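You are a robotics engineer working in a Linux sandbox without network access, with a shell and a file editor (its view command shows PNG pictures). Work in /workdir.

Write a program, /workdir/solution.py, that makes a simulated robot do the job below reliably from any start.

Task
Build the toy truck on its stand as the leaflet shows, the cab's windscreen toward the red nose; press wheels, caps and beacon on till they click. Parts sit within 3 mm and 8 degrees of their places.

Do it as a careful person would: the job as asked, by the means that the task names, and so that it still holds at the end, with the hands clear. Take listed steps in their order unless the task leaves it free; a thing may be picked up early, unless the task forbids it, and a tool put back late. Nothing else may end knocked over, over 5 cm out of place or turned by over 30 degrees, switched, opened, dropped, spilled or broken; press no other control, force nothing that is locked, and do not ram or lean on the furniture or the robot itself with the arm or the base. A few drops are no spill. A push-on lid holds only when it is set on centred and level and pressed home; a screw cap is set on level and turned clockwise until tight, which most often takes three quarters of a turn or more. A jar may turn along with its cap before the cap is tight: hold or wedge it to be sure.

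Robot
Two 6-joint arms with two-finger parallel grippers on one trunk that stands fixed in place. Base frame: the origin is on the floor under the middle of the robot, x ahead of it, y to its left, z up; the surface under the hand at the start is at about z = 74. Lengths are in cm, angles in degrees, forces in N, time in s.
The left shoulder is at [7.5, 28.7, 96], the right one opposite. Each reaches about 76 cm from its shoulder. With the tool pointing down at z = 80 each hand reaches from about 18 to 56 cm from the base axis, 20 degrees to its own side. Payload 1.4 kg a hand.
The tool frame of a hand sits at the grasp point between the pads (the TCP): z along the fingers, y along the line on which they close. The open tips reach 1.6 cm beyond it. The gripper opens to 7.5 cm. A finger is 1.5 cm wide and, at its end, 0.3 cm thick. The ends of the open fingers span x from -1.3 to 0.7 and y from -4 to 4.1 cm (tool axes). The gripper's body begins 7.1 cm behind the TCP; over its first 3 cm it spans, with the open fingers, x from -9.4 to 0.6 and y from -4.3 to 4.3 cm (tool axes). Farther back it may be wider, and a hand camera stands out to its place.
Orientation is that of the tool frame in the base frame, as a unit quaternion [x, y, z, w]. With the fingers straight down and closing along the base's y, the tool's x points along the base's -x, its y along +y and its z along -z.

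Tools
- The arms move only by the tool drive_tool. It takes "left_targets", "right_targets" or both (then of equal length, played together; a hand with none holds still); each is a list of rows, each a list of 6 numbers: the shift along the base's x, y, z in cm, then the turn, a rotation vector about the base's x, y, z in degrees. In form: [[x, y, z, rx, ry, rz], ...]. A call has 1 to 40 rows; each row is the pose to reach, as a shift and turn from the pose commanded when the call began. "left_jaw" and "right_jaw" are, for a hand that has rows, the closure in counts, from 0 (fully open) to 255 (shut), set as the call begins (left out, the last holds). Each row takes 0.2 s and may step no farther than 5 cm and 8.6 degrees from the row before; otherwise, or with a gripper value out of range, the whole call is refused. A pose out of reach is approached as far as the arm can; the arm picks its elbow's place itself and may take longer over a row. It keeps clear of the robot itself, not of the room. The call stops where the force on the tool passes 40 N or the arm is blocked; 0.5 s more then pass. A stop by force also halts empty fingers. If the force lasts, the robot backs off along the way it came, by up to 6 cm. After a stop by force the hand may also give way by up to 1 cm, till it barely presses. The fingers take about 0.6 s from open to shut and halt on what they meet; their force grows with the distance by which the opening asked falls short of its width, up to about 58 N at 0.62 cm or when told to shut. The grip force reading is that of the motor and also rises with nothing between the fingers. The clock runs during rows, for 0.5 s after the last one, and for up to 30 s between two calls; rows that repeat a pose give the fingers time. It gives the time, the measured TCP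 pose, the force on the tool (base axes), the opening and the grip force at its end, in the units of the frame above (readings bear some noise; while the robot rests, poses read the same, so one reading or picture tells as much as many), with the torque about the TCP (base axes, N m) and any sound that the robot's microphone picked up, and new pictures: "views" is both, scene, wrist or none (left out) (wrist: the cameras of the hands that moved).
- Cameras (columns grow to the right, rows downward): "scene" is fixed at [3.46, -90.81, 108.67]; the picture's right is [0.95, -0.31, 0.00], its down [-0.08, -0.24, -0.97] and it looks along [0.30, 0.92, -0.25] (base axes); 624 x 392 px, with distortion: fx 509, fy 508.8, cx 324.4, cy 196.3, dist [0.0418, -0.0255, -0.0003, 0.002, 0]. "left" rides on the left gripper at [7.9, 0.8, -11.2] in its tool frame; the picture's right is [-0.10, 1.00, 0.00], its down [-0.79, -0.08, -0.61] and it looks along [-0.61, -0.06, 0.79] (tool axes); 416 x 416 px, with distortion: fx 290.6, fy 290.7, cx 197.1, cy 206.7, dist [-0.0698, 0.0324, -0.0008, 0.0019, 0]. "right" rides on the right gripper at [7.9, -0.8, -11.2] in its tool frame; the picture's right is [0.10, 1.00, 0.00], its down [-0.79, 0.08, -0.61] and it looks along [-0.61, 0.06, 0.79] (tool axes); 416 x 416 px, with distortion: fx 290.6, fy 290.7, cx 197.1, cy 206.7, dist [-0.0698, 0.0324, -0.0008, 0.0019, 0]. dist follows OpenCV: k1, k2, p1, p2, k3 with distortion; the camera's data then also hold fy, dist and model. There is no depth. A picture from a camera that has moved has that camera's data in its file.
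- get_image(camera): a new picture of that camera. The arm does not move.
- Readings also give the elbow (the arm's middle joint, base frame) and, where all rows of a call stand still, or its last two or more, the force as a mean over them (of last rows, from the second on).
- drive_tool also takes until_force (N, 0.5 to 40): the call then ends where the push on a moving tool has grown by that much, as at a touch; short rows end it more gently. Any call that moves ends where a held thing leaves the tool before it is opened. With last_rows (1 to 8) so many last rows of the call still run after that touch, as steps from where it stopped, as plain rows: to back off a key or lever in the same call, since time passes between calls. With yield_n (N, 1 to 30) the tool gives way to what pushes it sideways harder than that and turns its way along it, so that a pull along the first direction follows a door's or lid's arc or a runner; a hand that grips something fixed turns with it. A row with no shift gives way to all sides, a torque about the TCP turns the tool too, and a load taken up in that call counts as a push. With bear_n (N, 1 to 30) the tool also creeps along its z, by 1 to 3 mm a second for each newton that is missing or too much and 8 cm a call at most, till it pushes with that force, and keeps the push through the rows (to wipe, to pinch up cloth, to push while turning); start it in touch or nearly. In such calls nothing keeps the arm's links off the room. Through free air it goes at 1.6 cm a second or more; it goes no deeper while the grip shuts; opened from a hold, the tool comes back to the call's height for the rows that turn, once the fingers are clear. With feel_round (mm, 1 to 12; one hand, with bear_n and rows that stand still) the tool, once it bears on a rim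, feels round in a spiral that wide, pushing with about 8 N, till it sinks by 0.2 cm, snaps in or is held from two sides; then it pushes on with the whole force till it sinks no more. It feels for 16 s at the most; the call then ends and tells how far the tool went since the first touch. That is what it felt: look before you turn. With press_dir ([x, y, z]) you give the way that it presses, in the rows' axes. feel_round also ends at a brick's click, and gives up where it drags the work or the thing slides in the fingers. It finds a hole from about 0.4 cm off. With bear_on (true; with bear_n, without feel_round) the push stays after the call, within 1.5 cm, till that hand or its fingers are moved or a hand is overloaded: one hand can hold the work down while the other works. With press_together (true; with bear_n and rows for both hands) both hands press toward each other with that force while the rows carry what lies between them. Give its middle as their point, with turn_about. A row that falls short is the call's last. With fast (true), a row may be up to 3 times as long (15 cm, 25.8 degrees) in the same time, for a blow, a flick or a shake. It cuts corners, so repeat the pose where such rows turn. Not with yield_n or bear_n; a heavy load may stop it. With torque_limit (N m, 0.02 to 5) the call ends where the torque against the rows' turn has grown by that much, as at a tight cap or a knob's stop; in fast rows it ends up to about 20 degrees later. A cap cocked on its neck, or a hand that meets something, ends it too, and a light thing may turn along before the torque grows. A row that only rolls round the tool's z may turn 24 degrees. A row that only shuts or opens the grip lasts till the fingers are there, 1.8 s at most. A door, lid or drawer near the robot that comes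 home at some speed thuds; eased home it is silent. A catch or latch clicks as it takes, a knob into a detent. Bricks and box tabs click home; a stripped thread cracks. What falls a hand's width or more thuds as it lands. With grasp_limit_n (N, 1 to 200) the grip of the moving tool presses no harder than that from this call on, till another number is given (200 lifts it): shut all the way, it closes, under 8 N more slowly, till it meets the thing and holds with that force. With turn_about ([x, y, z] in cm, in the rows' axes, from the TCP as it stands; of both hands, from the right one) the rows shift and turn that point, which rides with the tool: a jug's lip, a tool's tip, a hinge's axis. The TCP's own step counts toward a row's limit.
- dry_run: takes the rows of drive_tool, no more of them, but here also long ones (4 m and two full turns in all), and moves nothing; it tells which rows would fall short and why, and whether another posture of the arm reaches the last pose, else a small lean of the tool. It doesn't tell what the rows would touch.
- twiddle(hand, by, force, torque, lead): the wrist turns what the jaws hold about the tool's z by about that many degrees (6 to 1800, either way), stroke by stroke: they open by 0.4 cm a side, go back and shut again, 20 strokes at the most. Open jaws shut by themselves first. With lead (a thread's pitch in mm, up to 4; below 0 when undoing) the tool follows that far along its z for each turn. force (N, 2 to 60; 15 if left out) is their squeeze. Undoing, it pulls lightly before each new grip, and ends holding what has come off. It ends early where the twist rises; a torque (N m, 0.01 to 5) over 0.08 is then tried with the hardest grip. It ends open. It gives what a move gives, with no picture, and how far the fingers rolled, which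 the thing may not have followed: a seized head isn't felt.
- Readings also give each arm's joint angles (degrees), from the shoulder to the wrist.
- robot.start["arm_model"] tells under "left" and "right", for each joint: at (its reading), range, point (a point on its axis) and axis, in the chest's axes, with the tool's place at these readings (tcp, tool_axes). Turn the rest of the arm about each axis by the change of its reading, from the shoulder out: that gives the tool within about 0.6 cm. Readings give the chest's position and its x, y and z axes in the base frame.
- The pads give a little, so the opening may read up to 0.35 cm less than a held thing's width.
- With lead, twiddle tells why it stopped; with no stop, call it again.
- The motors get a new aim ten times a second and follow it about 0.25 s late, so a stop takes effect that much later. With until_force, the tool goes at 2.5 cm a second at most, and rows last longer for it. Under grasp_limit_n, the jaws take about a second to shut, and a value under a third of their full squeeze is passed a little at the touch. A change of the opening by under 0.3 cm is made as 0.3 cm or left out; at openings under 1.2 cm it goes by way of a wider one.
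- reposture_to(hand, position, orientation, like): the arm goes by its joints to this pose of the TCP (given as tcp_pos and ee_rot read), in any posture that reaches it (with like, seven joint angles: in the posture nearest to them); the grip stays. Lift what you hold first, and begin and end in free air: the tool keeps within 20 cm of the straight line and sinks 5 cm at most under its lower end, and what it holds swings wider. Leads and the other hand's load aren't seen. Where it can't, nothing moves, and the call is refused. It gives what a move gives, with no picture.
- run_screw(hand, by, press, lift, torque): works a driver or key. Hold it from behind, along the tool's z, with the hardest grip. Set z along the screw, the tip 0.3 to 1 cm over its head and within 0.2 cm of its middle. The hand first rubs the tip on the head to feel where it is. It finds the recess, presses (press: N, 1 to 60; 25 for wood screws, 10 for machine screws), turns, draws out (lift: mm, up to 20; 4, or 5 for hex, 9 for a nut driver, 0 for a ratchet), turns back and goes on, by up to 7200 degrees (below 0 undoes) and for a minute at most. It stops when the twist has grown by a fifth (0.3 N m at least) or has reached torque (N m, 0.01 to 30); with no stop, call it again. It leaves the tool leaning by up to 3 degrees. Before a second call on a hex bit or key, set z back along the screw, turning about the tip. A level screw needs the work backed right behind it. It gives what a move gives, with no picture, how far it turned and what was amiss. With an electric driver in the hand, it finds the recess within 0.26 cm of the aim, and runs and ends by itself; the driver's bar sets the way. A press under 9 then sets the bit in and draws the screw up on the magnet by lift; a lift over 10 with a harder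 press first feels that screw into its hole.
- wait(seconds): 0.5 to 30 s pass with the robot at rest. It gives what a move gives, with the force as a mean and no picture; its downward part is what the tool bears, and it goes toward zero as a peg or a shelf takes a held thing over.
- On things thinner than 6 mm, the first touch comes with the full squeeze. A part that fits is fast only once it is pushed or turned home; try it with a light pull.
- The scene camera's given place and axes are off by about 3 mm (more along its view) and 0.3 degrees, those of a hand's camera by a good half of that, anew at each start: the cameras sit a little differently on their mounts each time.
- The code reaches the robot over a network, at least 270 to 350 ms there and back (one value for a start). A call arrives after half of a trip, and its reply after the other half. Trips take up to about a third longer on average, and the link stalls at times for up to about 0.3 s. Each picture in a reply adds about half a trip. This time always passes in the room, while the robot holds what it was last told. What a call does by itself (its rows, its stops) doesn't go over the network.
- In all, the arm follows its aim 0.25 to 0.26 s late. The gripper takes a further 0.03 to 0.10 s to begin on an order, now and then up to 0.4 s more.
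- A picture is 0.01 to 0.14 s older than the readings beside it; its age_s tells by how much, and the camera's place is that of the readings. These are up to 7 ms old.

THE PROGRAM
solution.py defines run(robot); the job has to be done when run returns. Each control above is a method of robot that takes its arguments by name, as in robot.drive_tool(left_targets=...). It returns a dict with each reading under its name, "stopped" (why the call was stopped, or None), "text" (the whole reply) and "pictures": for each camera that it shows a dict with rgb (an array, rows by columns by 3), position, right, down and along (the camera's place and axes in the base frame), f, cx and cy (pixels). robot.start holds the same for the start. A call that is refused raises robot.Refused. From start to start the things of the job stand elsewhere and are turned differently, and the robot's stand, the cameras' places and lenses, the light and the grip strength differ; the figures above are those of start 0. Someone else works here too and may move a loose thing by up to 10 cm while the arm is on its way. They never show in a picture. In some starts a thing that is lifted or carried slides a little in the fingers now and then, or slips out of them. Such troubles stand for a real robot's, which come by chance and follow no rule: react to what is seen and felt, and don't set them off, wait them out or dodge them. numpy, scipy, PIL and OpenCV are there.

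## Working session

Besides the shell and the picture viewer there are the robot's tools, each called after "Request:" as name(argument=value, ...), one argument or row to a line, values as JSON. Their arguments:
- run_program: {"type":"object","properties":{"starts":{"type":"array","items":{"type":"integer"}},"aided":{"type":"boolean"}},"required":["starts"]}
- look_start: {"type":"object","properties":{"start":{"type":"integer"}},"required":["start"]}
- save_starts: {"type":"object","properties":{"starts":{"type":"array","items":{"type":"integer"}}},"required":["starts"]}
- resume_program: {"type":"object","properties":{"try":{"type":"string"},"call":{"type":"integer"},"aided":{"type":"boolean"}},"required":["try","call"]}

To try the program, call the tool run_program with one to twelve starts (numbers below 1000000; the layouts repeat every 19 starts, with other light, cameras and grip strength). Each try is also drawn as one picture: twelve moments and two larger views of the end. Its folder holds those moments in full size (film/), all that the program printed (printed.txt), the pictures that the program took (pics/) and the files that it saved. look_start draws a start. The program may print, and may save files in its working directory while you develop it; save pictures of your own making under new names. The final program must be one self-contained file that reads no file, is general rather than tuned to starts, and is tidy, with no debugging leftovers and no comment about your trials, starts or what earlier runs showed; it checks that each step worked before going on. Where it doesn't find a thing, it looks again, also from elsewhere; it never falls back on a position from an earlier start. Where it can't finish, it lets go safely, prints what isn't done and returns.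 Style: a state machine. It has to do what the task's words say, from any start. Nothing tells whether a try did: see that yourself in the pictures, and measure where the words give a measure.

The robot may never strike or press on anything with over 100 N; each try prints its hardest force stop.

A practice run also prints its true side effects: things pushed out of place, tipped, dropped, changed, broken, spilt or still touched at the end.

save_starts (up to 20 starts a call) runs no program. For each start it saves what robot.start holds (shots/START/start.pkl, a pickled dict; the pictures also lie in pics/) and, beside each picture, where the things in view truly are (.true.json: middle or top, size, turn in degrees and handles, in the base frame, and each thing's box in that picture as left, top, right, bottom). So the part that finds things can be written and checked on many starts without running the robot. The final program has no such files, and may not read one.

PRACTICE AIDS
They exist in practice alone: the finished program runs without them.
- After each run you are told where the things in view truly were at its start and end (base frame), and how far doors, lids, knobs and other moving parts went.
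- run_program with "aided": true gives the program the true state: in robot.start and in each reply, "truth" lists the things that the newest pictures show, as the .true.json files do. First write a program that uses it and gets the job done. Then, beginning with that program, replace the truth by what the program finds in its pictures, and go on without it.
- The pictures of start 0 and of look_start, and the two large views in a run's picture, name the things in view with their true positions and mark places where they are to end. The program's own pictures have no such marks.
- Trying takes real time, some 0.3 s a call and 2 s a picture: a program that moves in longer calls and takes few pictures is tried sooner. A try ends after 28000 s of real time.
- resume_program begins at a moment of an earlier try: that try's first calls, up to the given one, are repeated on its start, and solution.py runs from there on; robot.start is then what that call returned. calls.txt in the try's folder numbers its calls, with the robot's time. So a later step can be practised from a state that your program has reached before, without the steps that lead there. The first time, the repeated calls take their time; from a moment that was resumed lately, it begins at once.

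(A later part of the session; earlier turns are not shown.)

```bash
cd /workdir; cat src/g_scene.py src/h_room.py
```

```text
# ---------------------------------------------------------------- what lies where

DECK_LEVEL = 76.5


def camera_pose(picture):
    left, _, right = np.linalg.svd(np.array([picture['right'], picture['down'], picture['along']], float).T)
    return pose(picture['position'], left @ right)


def read_pose(reading, hand):
    return pose(reading[hand + '_tcp_pos'], Rotation.from_quat(reading[hand + '_ee_rot']).as_matrix())


class Thing:
    """One part in the room. It is sure once close pictures agree on it, and fitted once it is on the truck."""

    def __init__(self, kind):
        self.kind, self.shape = kind, kind.shape
        self.sightings = self.misses = 0
        self.quality = 0.0
        self.sure = self.fitted = False

    def __repr__(self):
        return self.kind.name


class Scene:
    """Follows the arms and all things through the pictures of the hand cameras."""

    GOOD = 0.4

    def __init__(self, start):
        self.belief = Belief()
        self.things, self.lenses, self.mounts, self.openings = [], {}, {}, {}
        self.chassis = self.mat = self.leaflet = self.deck_rests = None
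        self.read(start)
        for hand in SIDES:
            picture = start['pictures'][hand]
            self.lenses[hand] = Lens(picture)
            self.mounts[hand] = inverse(read_pose(start, hand)) @ camera_pose(picture)
            self.belief.put((hand, 'camera'), self.mounts[hand],
                            spread([0.15, 0.15, 0.25], 0.2, self.mounts[hand][:3, :3]), hand)

    def read(self, reading):
        for hand, side in SIDES.items():
            self.belief.read_joints(hand, arm_joints(side, read_pose(reading, hand)))
            self.openings[hand] = reading[hand + '_grip_width']

    def frame(self, key):
        return self.belief.frame(key)

    def holder(self, thing):
        parent = self.belief.parents[thing]
        return parent if parent in SIDES else None

    def of_kind(self, kind):
        return [thing for thing in self.things if thing.kind is kind]

    def add(self, kind, frame, covariance, parent=None):
        thing = Thing(kind)
        self.things.append(thing)
        self.belief.put(thing, frame, covariance, parent)
        return thing

    def forget(self, thing):
        for other in self.things:
            if self.belief.parents[other] is thing:
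                self.belief.hand_over(other, None)
        self.things.remove(thing)
        self.belief.drop(thing)

    def blockers(self, hand, without=None):
        """What may stand between this hand's camera and a thing."""
        result = [(thing.shape, self.frame(thing)) for thing in self.things if thing is not without]
        for other, side in SIDES.items():
            opening = round(self.openings[other], 1)
            if other != hand:
                result.append((hand_shape(side, opening), self.frame(other)))
            elif without != hand:
                result.append((finger_shape(opening), self.frame(hand)))
        return result

    def observe(self, hand, picture):
        """Takes in a picture: corrects the camera's pose and the poses of the things in it."""
        tool = camera_pose(picture) @ inverse(self.mounts[hand])
        self.belief.read_joints(hand, arm_joints(SIDES[hand], tool))
        view = View(self.lenses[hand], picture, self.frame((hand, 'camera')))
        view.hand, view.fits = hand, {}
        for thing in sorted(self.things, key=lambda thing: (not thing.sure, -thing.shape.radius)):
            self.track(view, thing)
        for thing in [thing for thing in self.things if not thing.fitted and not self.holder(thing)]:
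            if thing.misses > (2 if thing.sure else min(thing.sightings, 2) - 1):
                self.forget(thing)
        return view

    def track(self, view, thing):
        guess = self.frame(thing)
        if not self.in_sight(view, guess, thing.shape):
            return
        if thing not in (self.chassis, self.mat):
            self.belief.loosen(thing, spread(0.01, 0.1))
        others = self.blockers(view.hand, thing)
        fit = self.search(view, thing.shape, guess, self.belief.doubt(thing, (view.hand, 'camera')), others)
        if thing is self.chassis and fit.expected > 100 and (fit.surprise > 20 or fit.quality < 0.5):
            self.belief.loosen_arm(view.hand)
            fit = self.search(view, thing.shape, guess, self.belief.doubt(thing, (view.hand, 'camera')), others)
        view.fits[thing] = fit
        fit.taken = fit.quality > self.GOOD and fit.support > 6 and fit.surprise < 40
        if fit.taken:
            self.accept(view, thing, fit)
        elif fit.expected > 14:
            thing.misses += 1

    @staticmethod
    def in_sight(view, frame, shape):
        middle = apply(frame, shape.middle)
        depth = (middle - view.camera[:3, 3]) @ view.camera[:3, 2]
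        if shape.radius > 20:
            return True
        if not 3 < depth < 30 + 8 * shape.radius:
            return False
        pixel, reach = view.project(middle), view.lens.f * shape.radius / depth
        return (pixel > -reach).all() and (pixel < np.array(view.lens.size) + reach).all()

    @staticmethod
    def search(view, shape, guess, doubt, others):
        """Fits a shape, searching as widely as the doubt about it asks."""
        distance = np.linalg.norm(apply(guess, shape.middle) - view.camera[:3, 3])
        across = view.camera[:3, :2]
        blur = np.sqrt(np.trace(across.T @ doubt[:3, :3] @ across) / 2) * view.lens.f / distance
        doubt = doubt + spread(0.01, 0.05)
        starts = [guess]
        if blur > 1.5:
            edges = Edges(view, shape, guess, 0, others)
            if len(edges.points):
                shifts = edges.best_shifts(min(3 * blur + 2, 60), 3 if blur > 5 else 1)
                eye = view.camera[:3, 3]
                middle = edges.pixels.mean(axis=0)
                starts = [about(eye, swing(view.rays(middle), view.rays(middle + shift))) @ guess for shift in shifts]
        widths = (6, 4, 2.5, 1.5, 0.9) if blur > 5 else (3, 1.5, 0.9)
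        fits = [Fit(shape, guess, doubt, [view], others, widths, start) for start in starts]
        return max(fits, key=lambda fit: fit.support)

    def accept(self, view, key, fit):
        """Puts a fit into the filter, trusting it no further than shapes and lenses allow."""
        offset = fit.frame[:3, 3] - view.camera[:3, 3]
        distance = np.linalg.norm(offset)
        floor = spread(np.array([0.0004, 0.0004, 0.002]) * distance, 0.08, swing(EZ, unit(offset)))
        if key is self.mat or key is self.leaflet:
            floor += spread(0.12, 0.25)
        damping = np.linalg.inv(np.eye(6) + fit.information @ floor)
        self.belief.absorb(key, (view.hand, 'camera'), view.camera, fit.frame, damping @ fit.information,
                           damping @ fit.pull, alone=key is self.leaflet or fit.quality < 0.5)
        view.camera = self.frame((view.hand, 'camera'))
        if key not in SIDES:
            key.sightings, key.misses, key.quality = key.sightings + 1, 0, fit.quality

    def check_fingers(self, view):
        """Learns how the camera sits on its hand from where it shows the fingertips."""
        shape = finger_shape(round(self.openings[view.hand], 2))
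        doubt = self.belief.doubt(view.hand, (view.hand, 'camera'))
        fit = Fit(shape, self.frame(view.hand), doubt, [view], widths=(6, 3, 1.5, 0.9))
        if fit.quality > 0.5:
            self.accept(view, view.hand, fit)
        return fit

    def blobs(self, view, colour, others):
        """Middle and area of each patch of a colour that no known thing accounts for."""
        mask = (view.share(colour) > 0.5).astype(np.uint8) * view.lens.inside
        for shape, frame in others:
            silhouette(view, shape, frame, mask, 0, rim=5)
        mask = cv2.morphologyEx(mask, cv2.MORPH_CLOSE, np.ones((3, 3), np.uint8))
        mask = cv2.morphologyEx(mask, cv2.MORPH_OPEN, np.ones((3, 3), np.uint8))
        _, _, stats, middles = cv2.connectedComponentsWithStats(mask)
        return [(middle, area) for middle, area in zip(middles[1:], stats[1:, cv2.CC_STAT_AREA]) if area > 15]

    def find_chassis(self, view):
        """Finds the chassis on its stand in a picture from above."""
        others = self.blockers(view.hand)
        blobs = sorted(self.blobs(view, 'red', others), key=lambda blob: -blob[1])[:12]
        wood = cv2.blur(view.share('wood'), (5, 5))
        grid = np.array([[x, y, 0] for x in np.linspace(-9, 7, 12) for y in np.linspace(-3.5, 3.5, 6)])
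        ring = np.array([[x, y, -2] for x in np.linspace(-9, 9, 12) for y in (-6.5, 6.5)])
        rated = []
        for pixel, _ in blobs:
            nose = view.on_level(pixel, CHASSIS_LEVEL)
            for yaw in np.arange(0, 360, 6) * DEG:
                for across in (-3.3, 0, 3.3):
                    frame = flat_pose(*nose, yaw) @ pose((-8.5, across, 0))
                    inside, around = (view.project(apply(frame, points))[None] for points in (grid, ring))
                    rated.append((sample(wood, inside).mean() * sample(view.share('mat'), around).mean(), frame))
        fits = []
        for _, guess in sorted(rated, key=lambda item: -item[0])[:4]:
            fits.append(self.search(view, CHASSIS.shape, guess, spread([1, 1, 2], 4), others))
        best = max(fits, key=lambda fit: fit.support, default=None)
        if best is None or best.quality < 0.35 or best.expected < 120:
            return False
        level = flat_pose(*best.frame[:2, 3], CHASSIS_LEVEL, yaw_of(best.frame))
        self.chassis = self.add(CHASSIS, level, spread([10, 10, 0.001], [0.001, 0.001, 20]))
        self.chassis.fitted = self.chassis.sure = True
        doubt = self.belief.doubt(self.chassis, (view.hand, 'camera'))
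        self.accept(view, self.chassis, Fit(CHASSIS.shape, level, doubt, [view], others, (1.5, 0.9), best.frame))
        self.mat = self.add(MAT, pose((0, 0, MAT_LEVEL - CHASSIS_LEVEL)), spread([0.5, 0.5, 0.02], [0.02, 0.02, 0.5]),
                            self.chassis)
        self.mat.fitted = self.mat.sure = True
        self.track(view, self.mat)
        return True

    def find_leaflet(self, view):
        """Looks for the leaflet behind the mat; till it is found, a wide one is assumed."""
        others, chassis = self.blockers(view.hand), self.frame(self.chassis)
        doubt = spread([2, 2, 0.2], [1, 1, 4], chassis[:3, :3])
        fits = [Fit(LEAFLET.shape, chassis @ flat_pose(x, y, TABLE_LEVEL - CHASSIS_LEVEL, 0), doubt, [view], others,
                    (12, 8, 4, 2, 1)) for x in np.arange(-10, 11, 2) for y in (13.5, 16)]
        fits = [fit for fit in fits if fit.quality > 0.65 and fit.support > 25 and fit.surprise < 12
                and np.linalg.eigvalsh(fit.covariance[:2, :2]).max() < 0.5 ** 2]
        if fits:
            best = max(fits, key=lambda fit: fit.support)
            self.leaflet = self.add(LEAFLET, best.frame, spread([0.7, 0.7, 0.2], [1.5, 1.5, 1.5]))
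            self.leaflet.fitted = True

    def off_mat(self, points):
        """How far points lie outside the mat's outline; negative within it."""
        local = apply(inverse(self.frame(self.mat)), points)[..., :2]
        return np.maximum(np.array(MAT_BOX[::2]) - local, local - np.array(MAT_BOX[1::2])).max(axis=-1)

    def resting_guesses(self, view, kind, pixel):
        """The poses in which a part could rest so that its colour shows at this pixel."""
        edge = self.off_mat(view.on_level(pixel, MAT_LEVEL + 0.5))
        levels = [level for level, fits in ((MAT_LEVEL, edge < 1), (TABLE_LEVEL, edge > -1)) if fits]
        for level in [DECK_LEVEL - 0.4] if kind is DECK else levels:
            for rest, height, yaws in kind.rests:
                for yaw in yaws:
                    rotation = turn(EZ, yaw) @ rest
                    anchor = rotation @ kind.anchor + (0.8 * height * EZ if kind.colour == 'bright' else 0)
                    yield pose(view.on_level(pixel, level + height + anchor[2]) - anchor, rotation)

    def identify(self, view, kind, pixel, others, loose=False, tries=5):
        """Fits of a part to the patch of its colour at this pixel, the likeliest first."""
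        point = view.on_level(pixel, MAT_LEVEL + 1)
        patch = Patch(view, kind, pixel, view.lens.f * 1.7 * kind.shape.radius / np.linalg.norm(point - view.camera[:3, 3]),
                      others)
        guesses = sorted(self.resting_guesses(view, kind, pixel), key=patch.overlap, reverse=True)
        loose = loose or abs(self.off_mat(point)) < kind.shape.radius + 0.5
        own = spread([1, 1, 0.5], [15, 15, 15]) if loose else spread([1, 1, 0.05], [1.5, 1.5, 15])
        lever = carry(point - self.frame(self.mat)[:3, 3])
        doubt = own + lever @ self.belief.doubt(self.mat, (view.hand, 'camera')) @ lever.T
        fits = []
        for guess in guesses[:tries]:
            if patch.overlap(guess) > 0.3:
                fit = Fit(kind.shape, guess, doubt, [view], others, (5, 3, 1.5, 0.9))
                fit.guess, fit.own, fit.loose, fit.patch, fit.overlap = guess, own, loose, patch, patch.overlap(fit.frame)
                fit.merit = fit.quality + fit.overlap - 0.01 * fit.surprise
                fits.append(fit)
        return sorted(fits, key=lambda fit: -fit.merit)

    def intrudes(self, shape, frame, things):
        """Those of the things that a shape at this pose would be well inside of."""
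        points = apply(frame, shape.cloud)
        return [thing for thing in things if thing is not self.mat and np.mean(
            thing.shape.distance(apply(inverse(self.frame(thing)), points)) < (-0.4 if thing.fitted else 0)) > 0.1]

    def discover(self, view, kinds):
        """Adds the parts of these kinds that the view shows and that are not yet known."""
        for kind in kinds:
            others = self.blockers(view.hand)
            masks = [item for item in others if item[0] is not MAT.shape]
            for pixel, area in self.blobs(view, kind.colour, masks):
                point = view.on_level(pixel, MAT_LEVEL + 1)
                distance = np.linalg.norm(point - view.camera[:3, 3])
                size = area * (distance / view.lens.f) ** 2
                if distance > 42 or self.off_mat(point) > 25 or not kind.sizes[0] < size < kind.sizes[1]:
                    continue
                fits = self.identify(view, kind, pixel, others)
                if fits and self.convincing(view, kind, fits[0], others) and not self.intrudes(kind.shape, fits[0].frame, self.things):
                    thing = self.add(kind, fits[0].guess, fits[0].own)
                    self.adopt(view, thing, fits[0])
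                    for other in [other for other in self.things if not other.sure and other.shape.radius < kind.shape.radius]:
                        if self.intrudes(other.shape, self.frame(other), [thing]):
                            self.forget(other)
                    others = self.blockers(view.hand)

    @staticmethod
    def convincing(view, kind, fit, others):
        shown = view.sees(apply(fit.frame, kind.shape.cloud), [item for item in others if item[0] is not MAT.shape]).mean()
        return (fit.quality > 0.5 and fit.overlap > 0.6 and fit.support > 6 and fit.surprise < 25
                and shown > (0.6 if kind is DECK else 0.8))

    def adopt(self, view, thing, fit):
        """Begins a thing's estimate anew from a fit."""
        self.belief.put(thing, fit.guess, fit.own)
        thing.sure, fit.taken, view.fits[thing] = False, True, fit
        self.accept(view, thing, fit)

    def review(self, view, thing):
        """Weighs the tracked pose of a loose part against fresh fits. Tells whether it stood."""
        kind, tracked = thing.kind, view.fits.get(thing)
        others, pixel = self.blockers(view.hand, thing), view.project(apply(self.frame(thing), kind.anchor))
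        fits = self.identify(view, kind, pixel, others) + self.identify(view, kind, pixel, others, loose=True, tries=2)
        fresh = max(fits, key=lambda fit: fit.merit - 0.06 * fit.loose, default=None)
        if tracked and tracked.taken and (not fresh or tracked.quality + fresh.patch.overlap(tracked.frame) > fresh.merit - 0.07):
            return True
        if fresh and self.convincing(view, kind, fresh, others):
            self.adopt(view, thing, fresh)
        return False

    def grasp(self, hand, thing, axis):
        """The fingers have shut on a part: that centres it and turns this axis of it across them."""
        self.belief.hand_over(thing, hand)
        held = self.belief.values[thing]
        axis = unit(held[1, :3] * [1, 1, 0]) if thing.kind.spun else axis
        held = pose(held[:3, 3] * [1, 0, 1], swing(held[:3, :3] @ axis, EY) @ held[:3, :3])
        self.belief.values[thing] = held
        self.belief.loosen(thing, spread([0.06, 1, 0.04], [20, 2, 20]))
        self.belief.absorb(thing, hand, np.eye(4), held, np.diag([0, 0.02 ** -2, 0, (0.5 * DEG) ** -2, 0, (0.5 * DEG) ** -2]),
                           np.zeros(6), alone=True)

# ---------------------------------------------------------------- keeping clear

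DOWN = np.diag([-1.0, 1.0, -1.0])
OPEN = 7.5
CRUISE = MAT_LEVEL + 5.5
REST_JOINTS = np.array([0, 0, 95, 75, 90, 0]) * DEG
PLATFORM = Shape([], plain=[box(-30, 16.8, -45, 45, 79, 86.3, 'black'), box(-12, 8, -9, 9, 79, 170, 'black')])
DECK_RESTS = Shape([box(-7, 7, -2, 2, -1.4, -0.45, 'any')], step=0.5)


def heading(yaw, tilt=0.0, roll=0.0):
    """The tool pointing down, then leaned away from its camera, rolled, and turned about the vertical."""
    return turn(EZ, yaw) @ turn(EX, roll) @ turn(EY, -tilt) @ DOWN


def arm_balls(side, joints):
    """Balls (x, y, z, radius) that cover an arm from its shoulder to its fingertips."""
    points, _, tool = arm_chain(side, joints)
    knee = points[2] + (points[3] - points[2]) * 0.2
    stretches = [(points[1], points[2], 5.0, 6), (knee, points[3], 5.0, 6), (points[3], points[4], 4.0, 3)]
    balls = [np.c_[np.linspace(a, b, count), np.full(count, radius)] for a, b, radius, count in stretches]
    hand = np.array([[-4.4, 0, -13, 3.5], [-4.4, 0, -8, 5], [-6.5, 3.5, -6.5, 3.3], [-6.5, -3.5, -6.5, 3.3],
                     [-1.5, 3.5, -6, 3.3], [-1.5, -3.5, -6, 3.3], [-1.2, 2, -1.5, 3], [-1.2, -2, -1.5, 3],
                     [3, 0, -13, 2], [8.5, 0, -12.3, 2.8]])
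    return np.concatenate(balls + [np.c_[apply(tool, hand[:, :3]), hand[:, 3]]])


class Room:
    """What one hand must keep clear of, as things now lie; alone, with the other arm taken to be at rest."""

    FAR = 1.5

    def __init__(self, scene, hand, without=(), alone=False):
        self.scene, self.hand, self.side = scene, hand, SIDES[hand]
        self.items = [(PLATFORM, np.eye(4))]
        self.walls = list(self.items)
        for thing in scene.things:
            if thing not in without and scene.holder(thing) != hand:
                self.items.append((thing.shape, scene.frame(thing)))
        if scene.deck_rests is not None:
            self.items.append((DECK_RESTS, scene.frame(scene.chassis) @ scene.deck_rests))
        if scene.leaflet:
            self.walls.append((LEAFLET.shape, scene.frame(scene.leaflet)))
        elif scene.chassis:
            self.walls += [(LEAFLET.shape, scene.frame(scene.chassis) @ pose((x, 13, -3))) for x in (-8, 8)]
            self.items += self.walls[1:]
        self.backs = [inverse(frame) for _, frame in self.items]
        self.middles = np.array([apply(frame, shape.middle) for shape, frame in self.items])
        self.radii = np.array([shape.radius for shape, _ in self.items])
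        self.cloud = np.concatenate([apply(frame, shape.cloud) for shape, frame in self.items])
        other = 'left' if hand == 'right' else 'right'
        self.other_arm = arm_balls(-self.side, REST_JOINTS if alone else scene.belief.joints[other])

    def gap(self, shape, frame, floor=True):
        """The distance, up to FAR, between a shape at this pose and all things, the table among them."""
        points = apply(frame, shape.cloud)
        gap = min(self.FAR, points[:, 2].min() - TABLE_LEVEL) if floor else self.FAR
        near = np.linalg.norm(self.middles - apply(frame, shape.middle), axis=1) < self.radii + shape.radius + gap
        for index in np.flatnonzero(near):
            other = self.items[index][0]
            local = other.near(apply(self.backs[index], points), gap)
            if len(local):
                gap = min(gap, other.distance(local).min())
            if gap < 0:
                return gap
        local = shape.near(apply(inverse(frame), self.cloud), gap)
        return min(gap, shape.distance(local).min()) if len(local) else gap

    def arm_fits(self, joints, apart=2.0):
        """Whether the arm's links are clear of the table, the leaflet, the robot and the other arm."""
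        balls = arm_balls(self.side, joints)
        links = balls[6:15]
        if (links[:, 2] - links[:, 3]).min() < MAT_LEVEL + 3:
            return False
        if any((shape.distance(apply(inverse(frame), links[:, :3])) < links[:, 3]).any() for shape, frame in self.walls):
            return False
        distances = np.linalg.norm(balls[:, None, :3] - self.other_arm[:, :3], axis=2)
        return (distances - balls[:, 3:] - self.other_arm[:, 3]).min() > apart

    def hand_gap(self, tool, opening, load=None):
        """The least distance of the hand, and of a load (shape, pose in the tool), from all things."""
        gap = self.gap(hand_shape(self.side, round(opening, 1)), tool)
        return min(gap, self.gap(load[0], tool @ load[1])) if load and gap > 0 else gap

    def lowest(self, tool, opening, load):
        points = apply(tool, hand_shape(self.side, round(opening, 1)).corners)
        return min(points[:, 2].min(), apply(tool @ load[1], load[0].corners)[:, 2].min() if load else np.inf)

    def route(self, start, end, opening, load=None, margin=1.0):
        """Joint readings that lead from start to end clear of everything, or None.

        Far from both ends the way runs higher than any part that may lie unseen on the mat.
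        """
        belief = self.scene.belief
        ends = belief.tool_at(self.hand, np.array([start, end]))
        slack = np.array([min(self.hand_gap(tool, opening, load), margin) - 0.15 for tool in ends])
        lows = np.array([self.lowest(tool, opening, load) for tool in ends])

        def leg(a, b):
            path = between(self.side, a, b, 1.5, 5 * DEG)
            tools = belief.tool_at(self.hand, path)
            for index in np.argsort(np.arange(len(path)) % 4):
                away = tools[index, :3, 3] - ends[:, :3, 3]
                needed = min(margin, *(slack + 0.1 * np.linalg.norm(away, axis=1)))
                height = min(CRUISE - 1, *(lows - 0.7 + 0.6 * np.linalg.norm(away[:, :2], axis=1)))
                if (self.lowest(tools[index], opening, load) < height or not self.arm_fits(path[index], 0.5)
                        or self.hand_gap(tools[index], opening, load) < needed):
                    return False
            return True

        def raised(index, extra):
            """Stops straight above one end, drawn in toward the shoulder if the arm is too short."""
            tool, height = ends[index], max(CRUISE - lows[index], 0) + extra
            inward = unit((SHOULDER * [1, self.side, 1] - tool[:3, 3]) * [1, 1, 0])
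            for pull in (0, 0.3, 0.6, 1.0) if height > 0.1 else ():
                joints = belief.joints_for(self.hand, shifted(tool, height * (EZ + pull * inward)))
                if joint_room(joints) > 0:
                    return [joints]
            return []

        def detours():
            yield []
            for low, high in ((0, 0), (3, 0), (0, 3), (3, 3), (7, 3), (3, 7), (7, 7), (12, 12)):
                yield raised(0, low) + raised(1, high)
            for height in (3, 8, 14):
                yield raised(0, height) + [REST_JOINTS] + raised(1, height)
            chance = np.random.default_rng(0)
            for _ in range(25):
                via = (start + end) / 2 + chance.normal(size=6) * [0.4, 0.3, 0.4, 0.4, 0.4, 0.6] - [0, 0.3, 0, 0, 0, 0]
                if joint_room(via) > 0:
                    yield raised(0, 4) + [via] + raised(1, 4)

        for detour in detours():
            stops = [start] + detour + [end]
            if all(leg(a, b) for a, b in zip(stops, stops[1:])):
                return np.concatenate([between(self.side, a, b, 4.0, 7.5 * DEG) for a, b in zip(stops, stops[1:])])
        return None


class Relief:
    """The height of everything in a room over a grid on the floor."""

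    CELL, CORNER, SIZE = 0.2, np.array([0.0, -75.0]), np.array([475, 750])

    def __init__(self, room):
        self.heights = np.full(self.SIZE, TABLE_LEVEL, np.float32)
        for shape, frame in room.items:
            for solid in shape.solids:
                corners = apply(frame, solid.corners)
                low, high = self.cells(corners.min(axis=0) - 0.3), self.cells(corners.max(axis=0) + 0.3) + 1
                window = slice(low[0], high[0]), slice(low[1], high[1])
                x, y = self.CORNER[:, None, None] + self.CELL * np.mgrid[window]
                self.heights[window] = np.maximum(self.heights[window], solid.top(frame, x, y, 0.05))

    def cells(self, points):
        return np.clip((points[..., :2] - self.CORNER) / self.CELL + 0.5, 0, self.SIZE - 1).astype(int)

    def above(self, points):
        """How high each point is over what lies under it."""
        cells = self.cells(points)
        return points[..., 2] - self.heights[cells[..., 0], cells[..., 1]]


def between(side, start, end, shift, angle):
    """Even steps of the joints from start to end, in none of which the tool goes farther than this."""
    tools = arm_chain(side, np.linspace(start, end, 9))[2]
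    shifts = np.linalg.norm(np.diff(tools[:, :3, 3], axis=0), axis=1)
    angles = np.arccos(np.clip(((tools[1:, :3, :3] * tools[:-1, :3, :3]).sum(axis=(1, 2)) - 1) / 2, -1, 1))
    count = int(np.ceil(8 * max(shifts.max() / shift, angles.max() / angle, 1e-6)))
    return np.linspace(start, end, count + 1)[1:]
```

```bash
cd /workdir; cat src/i_hand.py src/j_plan.py
```

```text
# ---------------------------------------------------------------- moving a hand

class Setback(Exception):
    """A step did not work; the job looks again and tries anew."""


class Hand:
    """Moves one arm by the corrected kinematics, and takes its pictures into the scene."""

    FRICTION = np.array([0.1, 0.2, 0.35, 0.3, 0.25, 0.2]) * DEG

    def __init__(self, robot, scene, name):
        self.robot, self.scene, self.name, self.side = robot, scene, name, SIDES[name]
        self.lag = np.zeros(6)
        self.reading, self.view = robot.start, None
        self.load = None

    def __repr__(self):
        return self.name

    @property
    def joints(self):
        return self.scene.belief.joints[self.name]

    @property
    def tool(self):
        return self.scene.frame(self.name)

    @property
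    def opening(self):
        return self.scene.openings[self.name]

    @property
    def grip(self):
        """The held thing's pose in the tool frame."""
        return self.scene.belief.values[self.load]

    def joints_for(self, tools):
        return self.scene.belief.joints_for(self.name, tools)

    def drive(self, path, look=False, opening=None, rest=1, **options):
        """Plays joint readings as rows, leading each joint by its friction. Tells whether all were reached."""
        path = list(path)
        while True:
            aim = self.joints + self.lag
            base, last, lag, rows = arm_chain(self.side, aim)[2], self.joints, self.lag, []
            while path and len(rows) < 36 - rest and (not rows or np.linalg.norm(rows[-1][3:]) < 150):
                joints = path.pop(0)
                lag = np.clip(lag + 6 * (joints - last), -self.FRICTION, self.FRICTION)
                last = joints
                rows.append(twist_between(base, arm_chain(self.side, joints + lag)[2]) / [1, 1, 1, DEG, DEG, DEG])
            rows = [row.round(3).tolist() for row in rows + rows[-1:] * (0 if path else rest)]
            arguments = {self.name + '_targets': rows, 'views': 'wrist' if look and not path else 'none', **options}
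            if opening is not None:
                arguments[self.name + '_jaw'] = int(np.clip(round(255 * (1 - opening / 7.6)), 0, 255))
            self.take(self.robot.drive_tool(**arguments))
            reached = not self.reading['stopped'] and 'out of reach' not in self.reading['text']
            self.lag = np.clip(last + lag - self.joints, -1.5 * self.FRICTION, 1.5 * self.FRICTION) * reached
            if not reached or not path:
                return reached

    def take(self, reading):
        self.reading = reading
        self.scene.read(reading)
        if self.name in reading['pictures']:
            self.view = self.scene.observe(self.name, reading['pictures'][self.name])

    def look(self):
        self.view = self.scene.observe(self.name, self.robot.get_image(camera=self.name)['pictures'][self.name])
        return self.view

    def sees(self, thing):
        """Whether the last picture showed the thing where it is believed to be."""
        return thing in self.view.fits and self.view.fits[thing].taken

    def jaws(self, opening, look=False):
        self.drive([self.joints], look, opening, rest=2)

    def park(self):
        if np.abs(self.joints - REST_JOINTS).max() > 3 * DEG:
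            self.travel(REST_JOINTS)

    def room(self, without=()):
        return Room(self.scene, self.name, without)

    def route(self, joints, opening=None, room=None):
        load = (self.load.shape, self.grip) if self.load else None
        return (room or self.room()).route(self.joints, joints, max(self.opening, opening or 0), load)

    def travel(self, joints, look=False, opening=None, path=None):
        """Goes to these joint readings by a clear way."""
        path = self.route(joints, opening) if path is None else path
        if path is None:
            raise Setback('no clear way for the %s hand' % self.name)
        if not self.drive(path, look, opening, rest=2 if look else 0):
            raise Setback('the %s hand was held up on its way' % self.name)

    def line(self, tool, step=1.5):
        """Joint readings along the straight way to a tool pose."""
        start = self.tool
        change = twist_between(start, tool)
        count = int(np.ceil(max(np.linalg.norm(change[:3]) / step, np.linalg.norm(change[3:]) / (5 * DEG), 1e-6)))
        path = self.joints_for(np.array([twisted(start, change * (k + 1) / count) for k in range(count)]))
        if joint_room(path).min() < -2 * DEG:
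            raise Setback('the %s hand cannot reach that far' % self.name)
        return path

    def slide(self, tool, step=1.5, **options):
        return self.drive(self.line(tool, step), **options)

    def settle(self, tool, within=0.05, tries=5, **options):
        """Goes to a tool pose and corrects by the readings till it is there."""
        for _ in range(tries):
            if not self.slide(tool, **options):
                return False
            error = twist_between(self.tool, tool)
            if np.linalg.norm(error[:3]) < within and np.linalg.norm(error[3:]) < 1.0 * DEG:
                break
        return True

    def viewpoints(self, target, distance, steepness=None, azimuth=None, aside=21 * DEG):
        """Joint readings from which the camera sees a point from about this distance, the best first.

        The sight is wished to fall this steeply and to run along this azimuth.
        """
        mount = self.scene.belief.values[self.name, 'camera']
        sight = np.array([-np.sin(aside), 0, np.cos(aside)])
        yaws, tilts, rolls = (grid.ravel() * DEG for grid in np.meshgrid(np.arange(-180, 180, 15), np.arange(-40, 51, 10),
                                                                        (-25, 0, 25)))
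        rotations = axis_turns(2, yaws) @ axis_turns(0, rolls) @ axis_turns(1, -tilts) @ DOWN
        sights = rotations @ sight
        tools = np.tile(np.eye(4), (len(rotations), 1, 1))
        tools[:, :3, :3], tools[:, :3, 3] = rotations, target - distance * sights - rotations @ mount[:3, 3]
        joints = self.joints_for(tools)
        costs = 0.25 * np.linalg.norm(joints - self.joints, axis=1) + 0.3 * np.abs(rolls)
        if steepness is not None:
            costs += 2 * np.abs(np.arcsin(-sights[:, 2]) - steepness)
        if azimuth is not None:
            costs += np.abs((np.arctan2(sights[:, 1], sights[:, 0]) - azimuth + np.pi) % (2 * np.pi) - np.pi)
        fine = joint_room(joints) > 4 * DEG
        return [(joints[index], tools[index]) for index in np.argsort(costs) if fine[index]]

    def look_at(self, target, distance, steepness=None, azimuth=None, margin=1.4):
        """Takes the camera to a place from which it sees a point, and gives the view, or None."""
        room, tried = self.room(), 0
        load = (self.load.shape, self.grip) if self.load else None
        for reach in (distance, distance + 4, distance + 9):
            for joints, tool in self.viewpoints(target, reach, steepness, azimuth):
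                if room.arm_fits(joints) and room.hand_gap(tool, self.opening, load) > margin:
                    path, tried = self.route(joints, room=room), tried + 1
                    if path is not None:
                        self.travel(joints, look=True, path=path)
                        return self.view
                    if tried > 5:
                        return None
        return None

# ---------------------------------------------------------------- choosing grasps

class Grasps:
    """The ways to take one kind of part, as poses of the tool in the part's frame.

    A pinch is the axis that the fingers close on, the part's width along it, the middle and half size
    of the face or line that the fingers can touch, the spots on it to aim at, and a cost.
    """

    def __init__(self, kind, pinches):
        self.shape, self.fitting = kind.shape, {}
        rows = []
        for axis, width, middle, half, aims, cost in pinches:
            grid = np.stack(np.meshgrid(*(np.linspace(-h, h, 1 + int(12 * h)) for h in half)), axis=-1).reshape(-1, 3)
            for sense, angle in product((1,) if kind.spun else (1, -1), np.arange(0, 360, 5) * DEG):
                rotation = axes_from(sense * axis, turn(axis, angle) @ np.roll(axis, 1))
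                for aim, bite in product(aims, (-0.2, 0.1, 0.35, 0.65, 1.0, 1.5)):
                    offset = np.array([-0.04 - 0.15 * bite, 0, 1.6 - bite]) - aim @ rotation
                    x, _, z = (grid @ rotation + offset).T
                    held = (x < 0.43) & (z < 1.45) & (x > -0.45 - 0.76 * (1.6 - z))
                    cover = np.hypot(np.ptp(x[held]), np.ptp(z[held])) if held.any() else 0
                    if cover > 0.4 and (bite > 0.3 or not kind.spun or abs(rotation[2, 2]) > 0.5):
                        rows.append((pose(middle - rotation @ offset, rotation), width,
                                     cost + 0.8 * ramp(cover, 1.3, 0.4) + 0.3 * ramp(bite, 1.0, -0.2)))
        self.frames, self.widths, self.costs = (np.array(column) for column in zip(*rows))

    def fits(self, index, side):
        """Whether the hand itself keeps clear of the part in this grasp."""
        if (index, side) not in self.fitting:
            points = apply(inverse(self.frames[index]), self.shape.cloud)
            hand = hand_shape(side, round(self.widths[index] + 0.4, 1))
            self.fitting[index, side] = hand.distance(points).min() > 0.1
        return self.fitting[index, side]


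MIDDLE = np.zeros(3)
PINCHES = {
    MOTOR: [(EX, 6.3, MIDDLE, (0, 0.9, 0.7), [MIDDLE], 0), (EZ, 1.86, 0.5 * EX, (0.9, 1.1, 0), [MIDDLE], 0),
            (EY, 2.2, 0.9 * EX, (1.4, 0, 0.9), [MIDDLE], 0)],
    WHEEL: [(EY, 4.2, MIDDLE, (0, 0, 0.6), [MIDDLE, 0.35 * EZ], 0)],
    SPACER: [(EY, 1.3, MIDDLE, (0, 0, 1.15), [0.45 * EZ, -0.45 * EZ], 0)],
    CAP: [(EY, 1.3, MIDDLE, (0, 0, 0.7), [MIDDLE], 0)],
    BEACON: [(EY, 1.6, MIDDLE, (0, 0, 0.9), [MIDDLE], 0)],
    DECK: [(EY, 5.6, np.array([along, 0, -0.2]), (2, 0, 0.2), [MIDDLE], 0.15 * abs(along)) for along in (0, -4, 4)],
    BATTERY: [(EX, 4.6, MIDDLE, (0, 1.3, 0.8), [0.2 * EZ], 0), (EY, 2.6, MIDDLE, (2, 0, 0.8), [0.2 * EZ], 0)],
    CAB: [(EX, 4.0, MIDDLE, (0, 2, 1.8), [0.3 * EZ], 0), (EY, 4.6, MIDDLE, (1.8, 0, 1.8), [0.3 * EZ], 0)],
}


@lru_cache(maxsize=None)
def grasps_of(kind):
    return Grasps(kind, PINCHES[kind])


@lru_cache(maxsize=200)
def hand_points(side, opening):
    """A few points at the hand's extremes, and more that cover it."""
    shape = hand_shape(side, opening)
    cloud = shape.cloud[shape.cloud[:, 2] > -14]
    cells = np.round(cloud / np.where(cloud[:, 2:] > -1.5, 0.45, 1.6))
    leans = np.array([[np.sin(angle), across, np.cos(angle)] for angle in (-1.1, -0.3, 0.3, 1.1) for across in (-0.2, 0.2)])
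    extremes = shape.corners[np.unique((shape.corners @ leans.T).argmax(axis=0))]
    return extremes, cloud[np.unique(cells, axis=0, return_index=True)[1]]


def lookalikes(kind, frame, spins=24):
    """The poses in which a part takes up the same room; the first has a round part's y axis level."""
    if not kind.spun:
        return [frame @ pose(rotation=turn(EZ, angle * DEG)) for angle in range(0, 360, kind.period)]
    level = np.arctan2(frame[2, 1], frame[2, 0])
    flips = [np.eye(3), turn(EY, np.pi)] if kind.period == 180 else [np.eye(3)]
    return [frame @ pose(rotation=turn(EZ, level + 2 * np.pi * k / spins) @ flip) for flip in flips for k in range(spins)]


class Stand:
    """What each grasp costs one hand at each of some places of a part.

    A place has poses that are alike, and offsets along which the hand comes and goes. The costs
    are first guessed from the relief and put right, when one is wanted, by an exact check.
    """

    def __init__(self, room, relief, kind, places, gape, usable=None):
        self.room, self.grasps, self.gape = room, grasps_of(kind), gape
        self.offsets = [offsets for _, offsets in places]
        self.frames = np.array([frame for frames, _ in places for frame in frames])
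        self.bounds = np.cumsum([0] + [len(frames) for frames, _ in places])
        self.costs = np.full((len(self.frames), len(self.grasps.frames)), np.inf, np.float32)
        self.checked = set()
        downward = self.frames[:, 2, :3] @ self.grasps.frames[:, :3, 2].T < -0.45
        for width in np.unique(self.grasps.widths):
            rows, columns = np.nonzero(downward & (self.grasps.widths == width) & (True if usable is None else usable))
            tools = self.frames[rows] @ self.grasps.frames[columns]
            extremes, cover = hand_points(room.side, self.opening(width))
            keep = self.clearance(relief, tools, extremes) > 0.1
            rows, columns, tools = rows[keep], columns[keep], tools[keep]
            free = joint_room(room.scene.belief.joints_for(room.hand, tools))
            keep = free > 3 * DEG
            rows, columns, tools, free = rows[keep], columns[keep], tools[keep], free[keep]
            gaps = self.clearance(relief, tools, cover)
            self.costs[rows, columns] = (np.where(gaps > 0.1, 1.2 * ramp(gaps, 0.55, 0.1), np.inf) + ramp(free, 16 * DEG, 3 * DEG)
                                         + 1.5 * (1 + tools[:, 2, 2]) + 2 * np.abs(tools[:, 2, 1]) + self.grasps.costs[columns] / 2)
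        self.best = np.minimum.reduceat(self.costs, self.bounds[:-1], axis=0)

    @staticmethod
    def clearance(relief, tools, points):
        return relief.above(points @ tools[:, :3, :3].transpose(0, 2, 1) + tools[:, None, :3, 3]).min(axis=1, initial=9)

    def opening(self, width):
        return round(min(width + self.gape, OPEN), 1)

    def row(self, place, grasp):
        return self.bounds[place] + self.costs[self.bounds[place]:self.bounds[place + 1], grasp].argmin()

    def frame(self, place, grasp):
        return self.frames[self.row(place, grasp)]

    def confirm(self, place, grasp):
        """Checks the best pose for this place and grasp, and tells whether its cost stands."""
        row = self.row(place, grasp)
        if (row, grasp) in self.checked:
            return True
        self.checked.add((row, grasp))
        if not self.grasps.fits(grasp, self.room.side):
            self.costs[:, grasp] = self.best[:, grasp] = np.inf
            return False
        tool, gap = self.frames[row] @ self.grasps.frames[grasp], np.inf
        for offset in self.offsets[place]:
            joints = self.room.scene.belief.joints_for(self.room.hand, shifted(tool, offset))
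            if joint_room(joints) < 1.5 * DEG or not self.room.arm_fits(joints):
                gap = -1
            if gap > 0:
                gap = min(gap, self.room.hand_gap(shifted(tool, offset), self.opening(self.grasps.widths[grasp])))
        extra = 0.6 * ramp(gap, 0.3, 0.05) if gap > 0.05 else np.inf
        self.costs[row, grasp] += extra
        self.best[place, grasp] = self.costs[self.bounds[place]:self.bounds[place + 1], grasp].min()
        return extra < 0.15


class Move:
    """One carry of a part by one hand: to a seat, or else to a rest on the mat."""

    def __init__(self, start, end, place, grasp, cost):
        self.hand, self.cost, self.place = start.room.hand, cost, place
        self.source, self.target = start.frame(0, grasp), end.frame(place, grasp)
        self.grasp, self.width = start.grasps.frames[grasp], start.grasps.widths[grasp]
        self.opening, self.seat = start.opening(self.width), None


class Planner:
    """Finds how to bring a part to one of its seats, by way of a rest on the mat if need be."""

    LIFT = [np.zeros(3), 1.5 * EZ, 3.5 * EZ]
    REGRASP = 1.5

    def __init__(self, scene, thing, seats, hands=tuple(SIDES)):
        self.scene, self.thing, self.kind, self.seats = scene, thing, thing.kind, seats
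        self.rooms = [Room(scene, hand, [thing], alone=True) for hand in hands]
        self.relief = Relief(self.rooms[0])
        self.goals = self.stands([(lookalikes(self.kind, seat.pose(seat.short)), seat.way_in()) for seat in seats], 0.5)

    def stands(self, places, gape, usable=None):
        return [Stand(room, self.relief, self.kind, places, gape, usable) for room in self.rooms]

    def spots(self):
        """Free places on the mat, well apart from one another."""
        mat = self.scene.frame(self.scene.mat)
        x, y = np.meshgrid(np.arange(MAT_BOX[0] + 4, MAT_BOX[1] - 3.9, 1.5), np.arange(MAT_BOX[2] + 4, MAT_BOX[3] - 3.9, 1.5))
        points = apply(mat, np.c_[x.ravel(), y.ravel(), np.zeros(x.size)])
        taken = self.rooms[0].cloud[(self.rooms[0].cloud[:, 2] > MAT_LEVEL + 0.3) & (self.rooms[0].cloud[:, 2] < MAT_LEVEL + 12)]
        free = cKDTree(taken[:, :2]).query(points[:, :2])[0]
        free[self.relief.above(points) < -0.3] = 0
        spots = []
        while len(spots) < 8 and free.max() > self.kind.shape.radius + 1:
            spots.append(points[free.argmax()])
            free[np.linalg.norm(points - spots[-1], axis=1) < 7] = 0
        return spots

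    def rests(self):
        """Poses in which the part may be let go on the mat, each with the pose that it settles in."""
        result = []
        for spot in self.spots():
            for rest, height, yaws in self.kind.rests[:3]:
                leans = (0, -15, 15) if self.kind is MOTOR and abs(rest[2, 2]) < 0.5 else (0,)
                for yaw in yaws:
                    spins = 2 if len(yaws) > 1 else 24
                    settled = lookalikes(self.kind, pose(spot + height * EZ, turn(EZ, yaw) @ rest), spins)
                    for lean in leans:
                        rotation = turn(EZ, yaw) @ rest @ turn(EX, lean * DEG)
                        clear = 0.08 - (self.kind.shape.corners @ rotation[2]).min()
                        result.append((lookalikes(self.kind, pose(spot + clear * EZ, rotation), spins), settled, abs(lean) / 50))
        return result

    @staticmethod
    def cheapest(starts, ends, onward=0.0, limit=400):
        """The best move from a start to an end that is clear of everything, or None."""
        for _ in range(limit):
            totals = np.array([start.best + end.best + np.reshape(onward, (-1, 1)) for start, end in zip(starts, ends)])
            arm, place, grasp = np.unravel_index(totals.argmin(), totals.shape)
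            if not np.isfinite(totals[arm, place, grasp]):
                return None
            if starts[arm].confirm(0, grasp) and ends[arm].confirm(place, grasp):
                return Move(starts[arm], ends[arm], place, grasp, totals[arm, place, grasp])
        return None

    def plan(self):
        """The next move for the part, or None."""
        here = [(lookalikes(self.kind, self.scene.frame(self.thing)), self.LIFT)]
        for gape in (1.2, 0.6):
            starts = self.stands(here, gape)
            direct = self.cheapest(starts, self.goals)
            if direct:
                direct.seat = self.seats[direct.place]
            moves = [direct] if direct and direct.cost < 3 else [direct, self.by_rest(starts)]
            if any(moves):
                return min(filter(None, moves), key=lambda move: move.cost)
        return None

    def by_rest(self, starts):
        """The best move to a rest from which a seat can be served; failing that, to any rest in the open."""
        rests = self.rests()
        takes = np.isfinite([start.best[0] for start in starts]).any(axis=0)
        gives = np.isfinite([goal.best.min(axis=0) for goal in self.goals]).any(axis=0)
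        if not rests or not takes.any():
            return None
        downs = self.stands([(frames, self.LIFT) for frames, _, _ in rests], 0.8, takes)
        ups = self.stands([(frames, self.LIFT) for _, frames, _ in rests], 1.2, gives)
        here = self.scene.frame(self.thing)[:3, 3]
        toll = self.REGRASP + np.array([cost + 0.01 * np.linalg.norm(frames[0][:3, 3] - here) for frames, _, cost in rests])
        for _ in range(300):
            seconds = np.array([up.best + goal.best.min(axis=0) for up, goal in zip(ups, self.goals)])
            move = self.cheapest(starts, downs, toll + seconds.min(axis=(0, 2)))
            if move is None:
                break
            arm, grasp = np.unravel_index(seconds[:, move.place].argmin(), seconds[:, move.place].shape)
            if self.goals[arm].confirm(self.goals[arm].best[:, grasp].argmin(), grasp) and ups[arm].confirm(move.place, grasp):
                return move
        return self.cheapest(starts, downs, toll + 10)


class Seat:
    """The place of a part on the thing in another seat. The part goes in along -z of its base, for a stroke's length.

    It may be let go when it is still a little short of home.
    """

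    def __init__(self, scene, kind, base, frame, stroke, short=0.0):
        self.scene, self.kind, self.base, self.frame, self.stroke, self.short = scene, kind, base, frame, stroke, short
        self.thing = None

    @property
    def inward(self):
        return -self.scene.frame(self.base.thing)[:3, 2]

    def pose(self, short=0.0):
        return shifted(self.scene.frame(self.base.thing) @ self.frame, -short * self.inward)

    def way_in(self):
        mouth = -(self.stroke - self.short + 0.4) * self.inward
        return [np.zeros(3), mouth, mouth + 2 * EZ]


def leaflet_steps(scene):
    """The seats on the truck, step by step as the leaflet has them."""
    stand = Seat(scene, CHASSIS, None, None, 0)
    stand.thing = scene.chassis
    motors = [Seat(scene, MOTOR, stand, pose((4.15 * sx, 2.65 * sy, 1.1), axes_from(-sx * sy * EZ, sy * EY)), 0.6)
              for sx, sy in CORNERS]
    wheels = [Seat(scene, WHEEL, motor, pose((AXLE_X, 0, 2.11)), 0.92) for motor in motors]
    spacers = [Seat(scene, SPACER, stand, pose((POST_X * sx, POST_Y * sy, 1.15)), POST_HEIGHT, 0.3) for sx, sy in CORNERS]
    deck = Seat(scene, DECK, stand, pose((0, 0, 2.7)), 1.2, 0.3)
    caps = [Seat(scene, CAP, stand, pose((POST_X * sx, POST_Y * sy, 3.4)), 0.8) for sx, sy in CORNERS]
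    battery = Seat(scene, BATTERY, deck, pose((-3.6, 0, 0.8)), 0.5)
    cab = Seat(scene, CAB, deck, pose((4.6, 0, 1.8)), 0.5)
    beacon = Seat(scene, BEACON, cab, pose((0, 0, 2.7)), 0.75)
    return [motors, wheels, spacers, [deck], caps, [battery], [cab], [beacon]]
```

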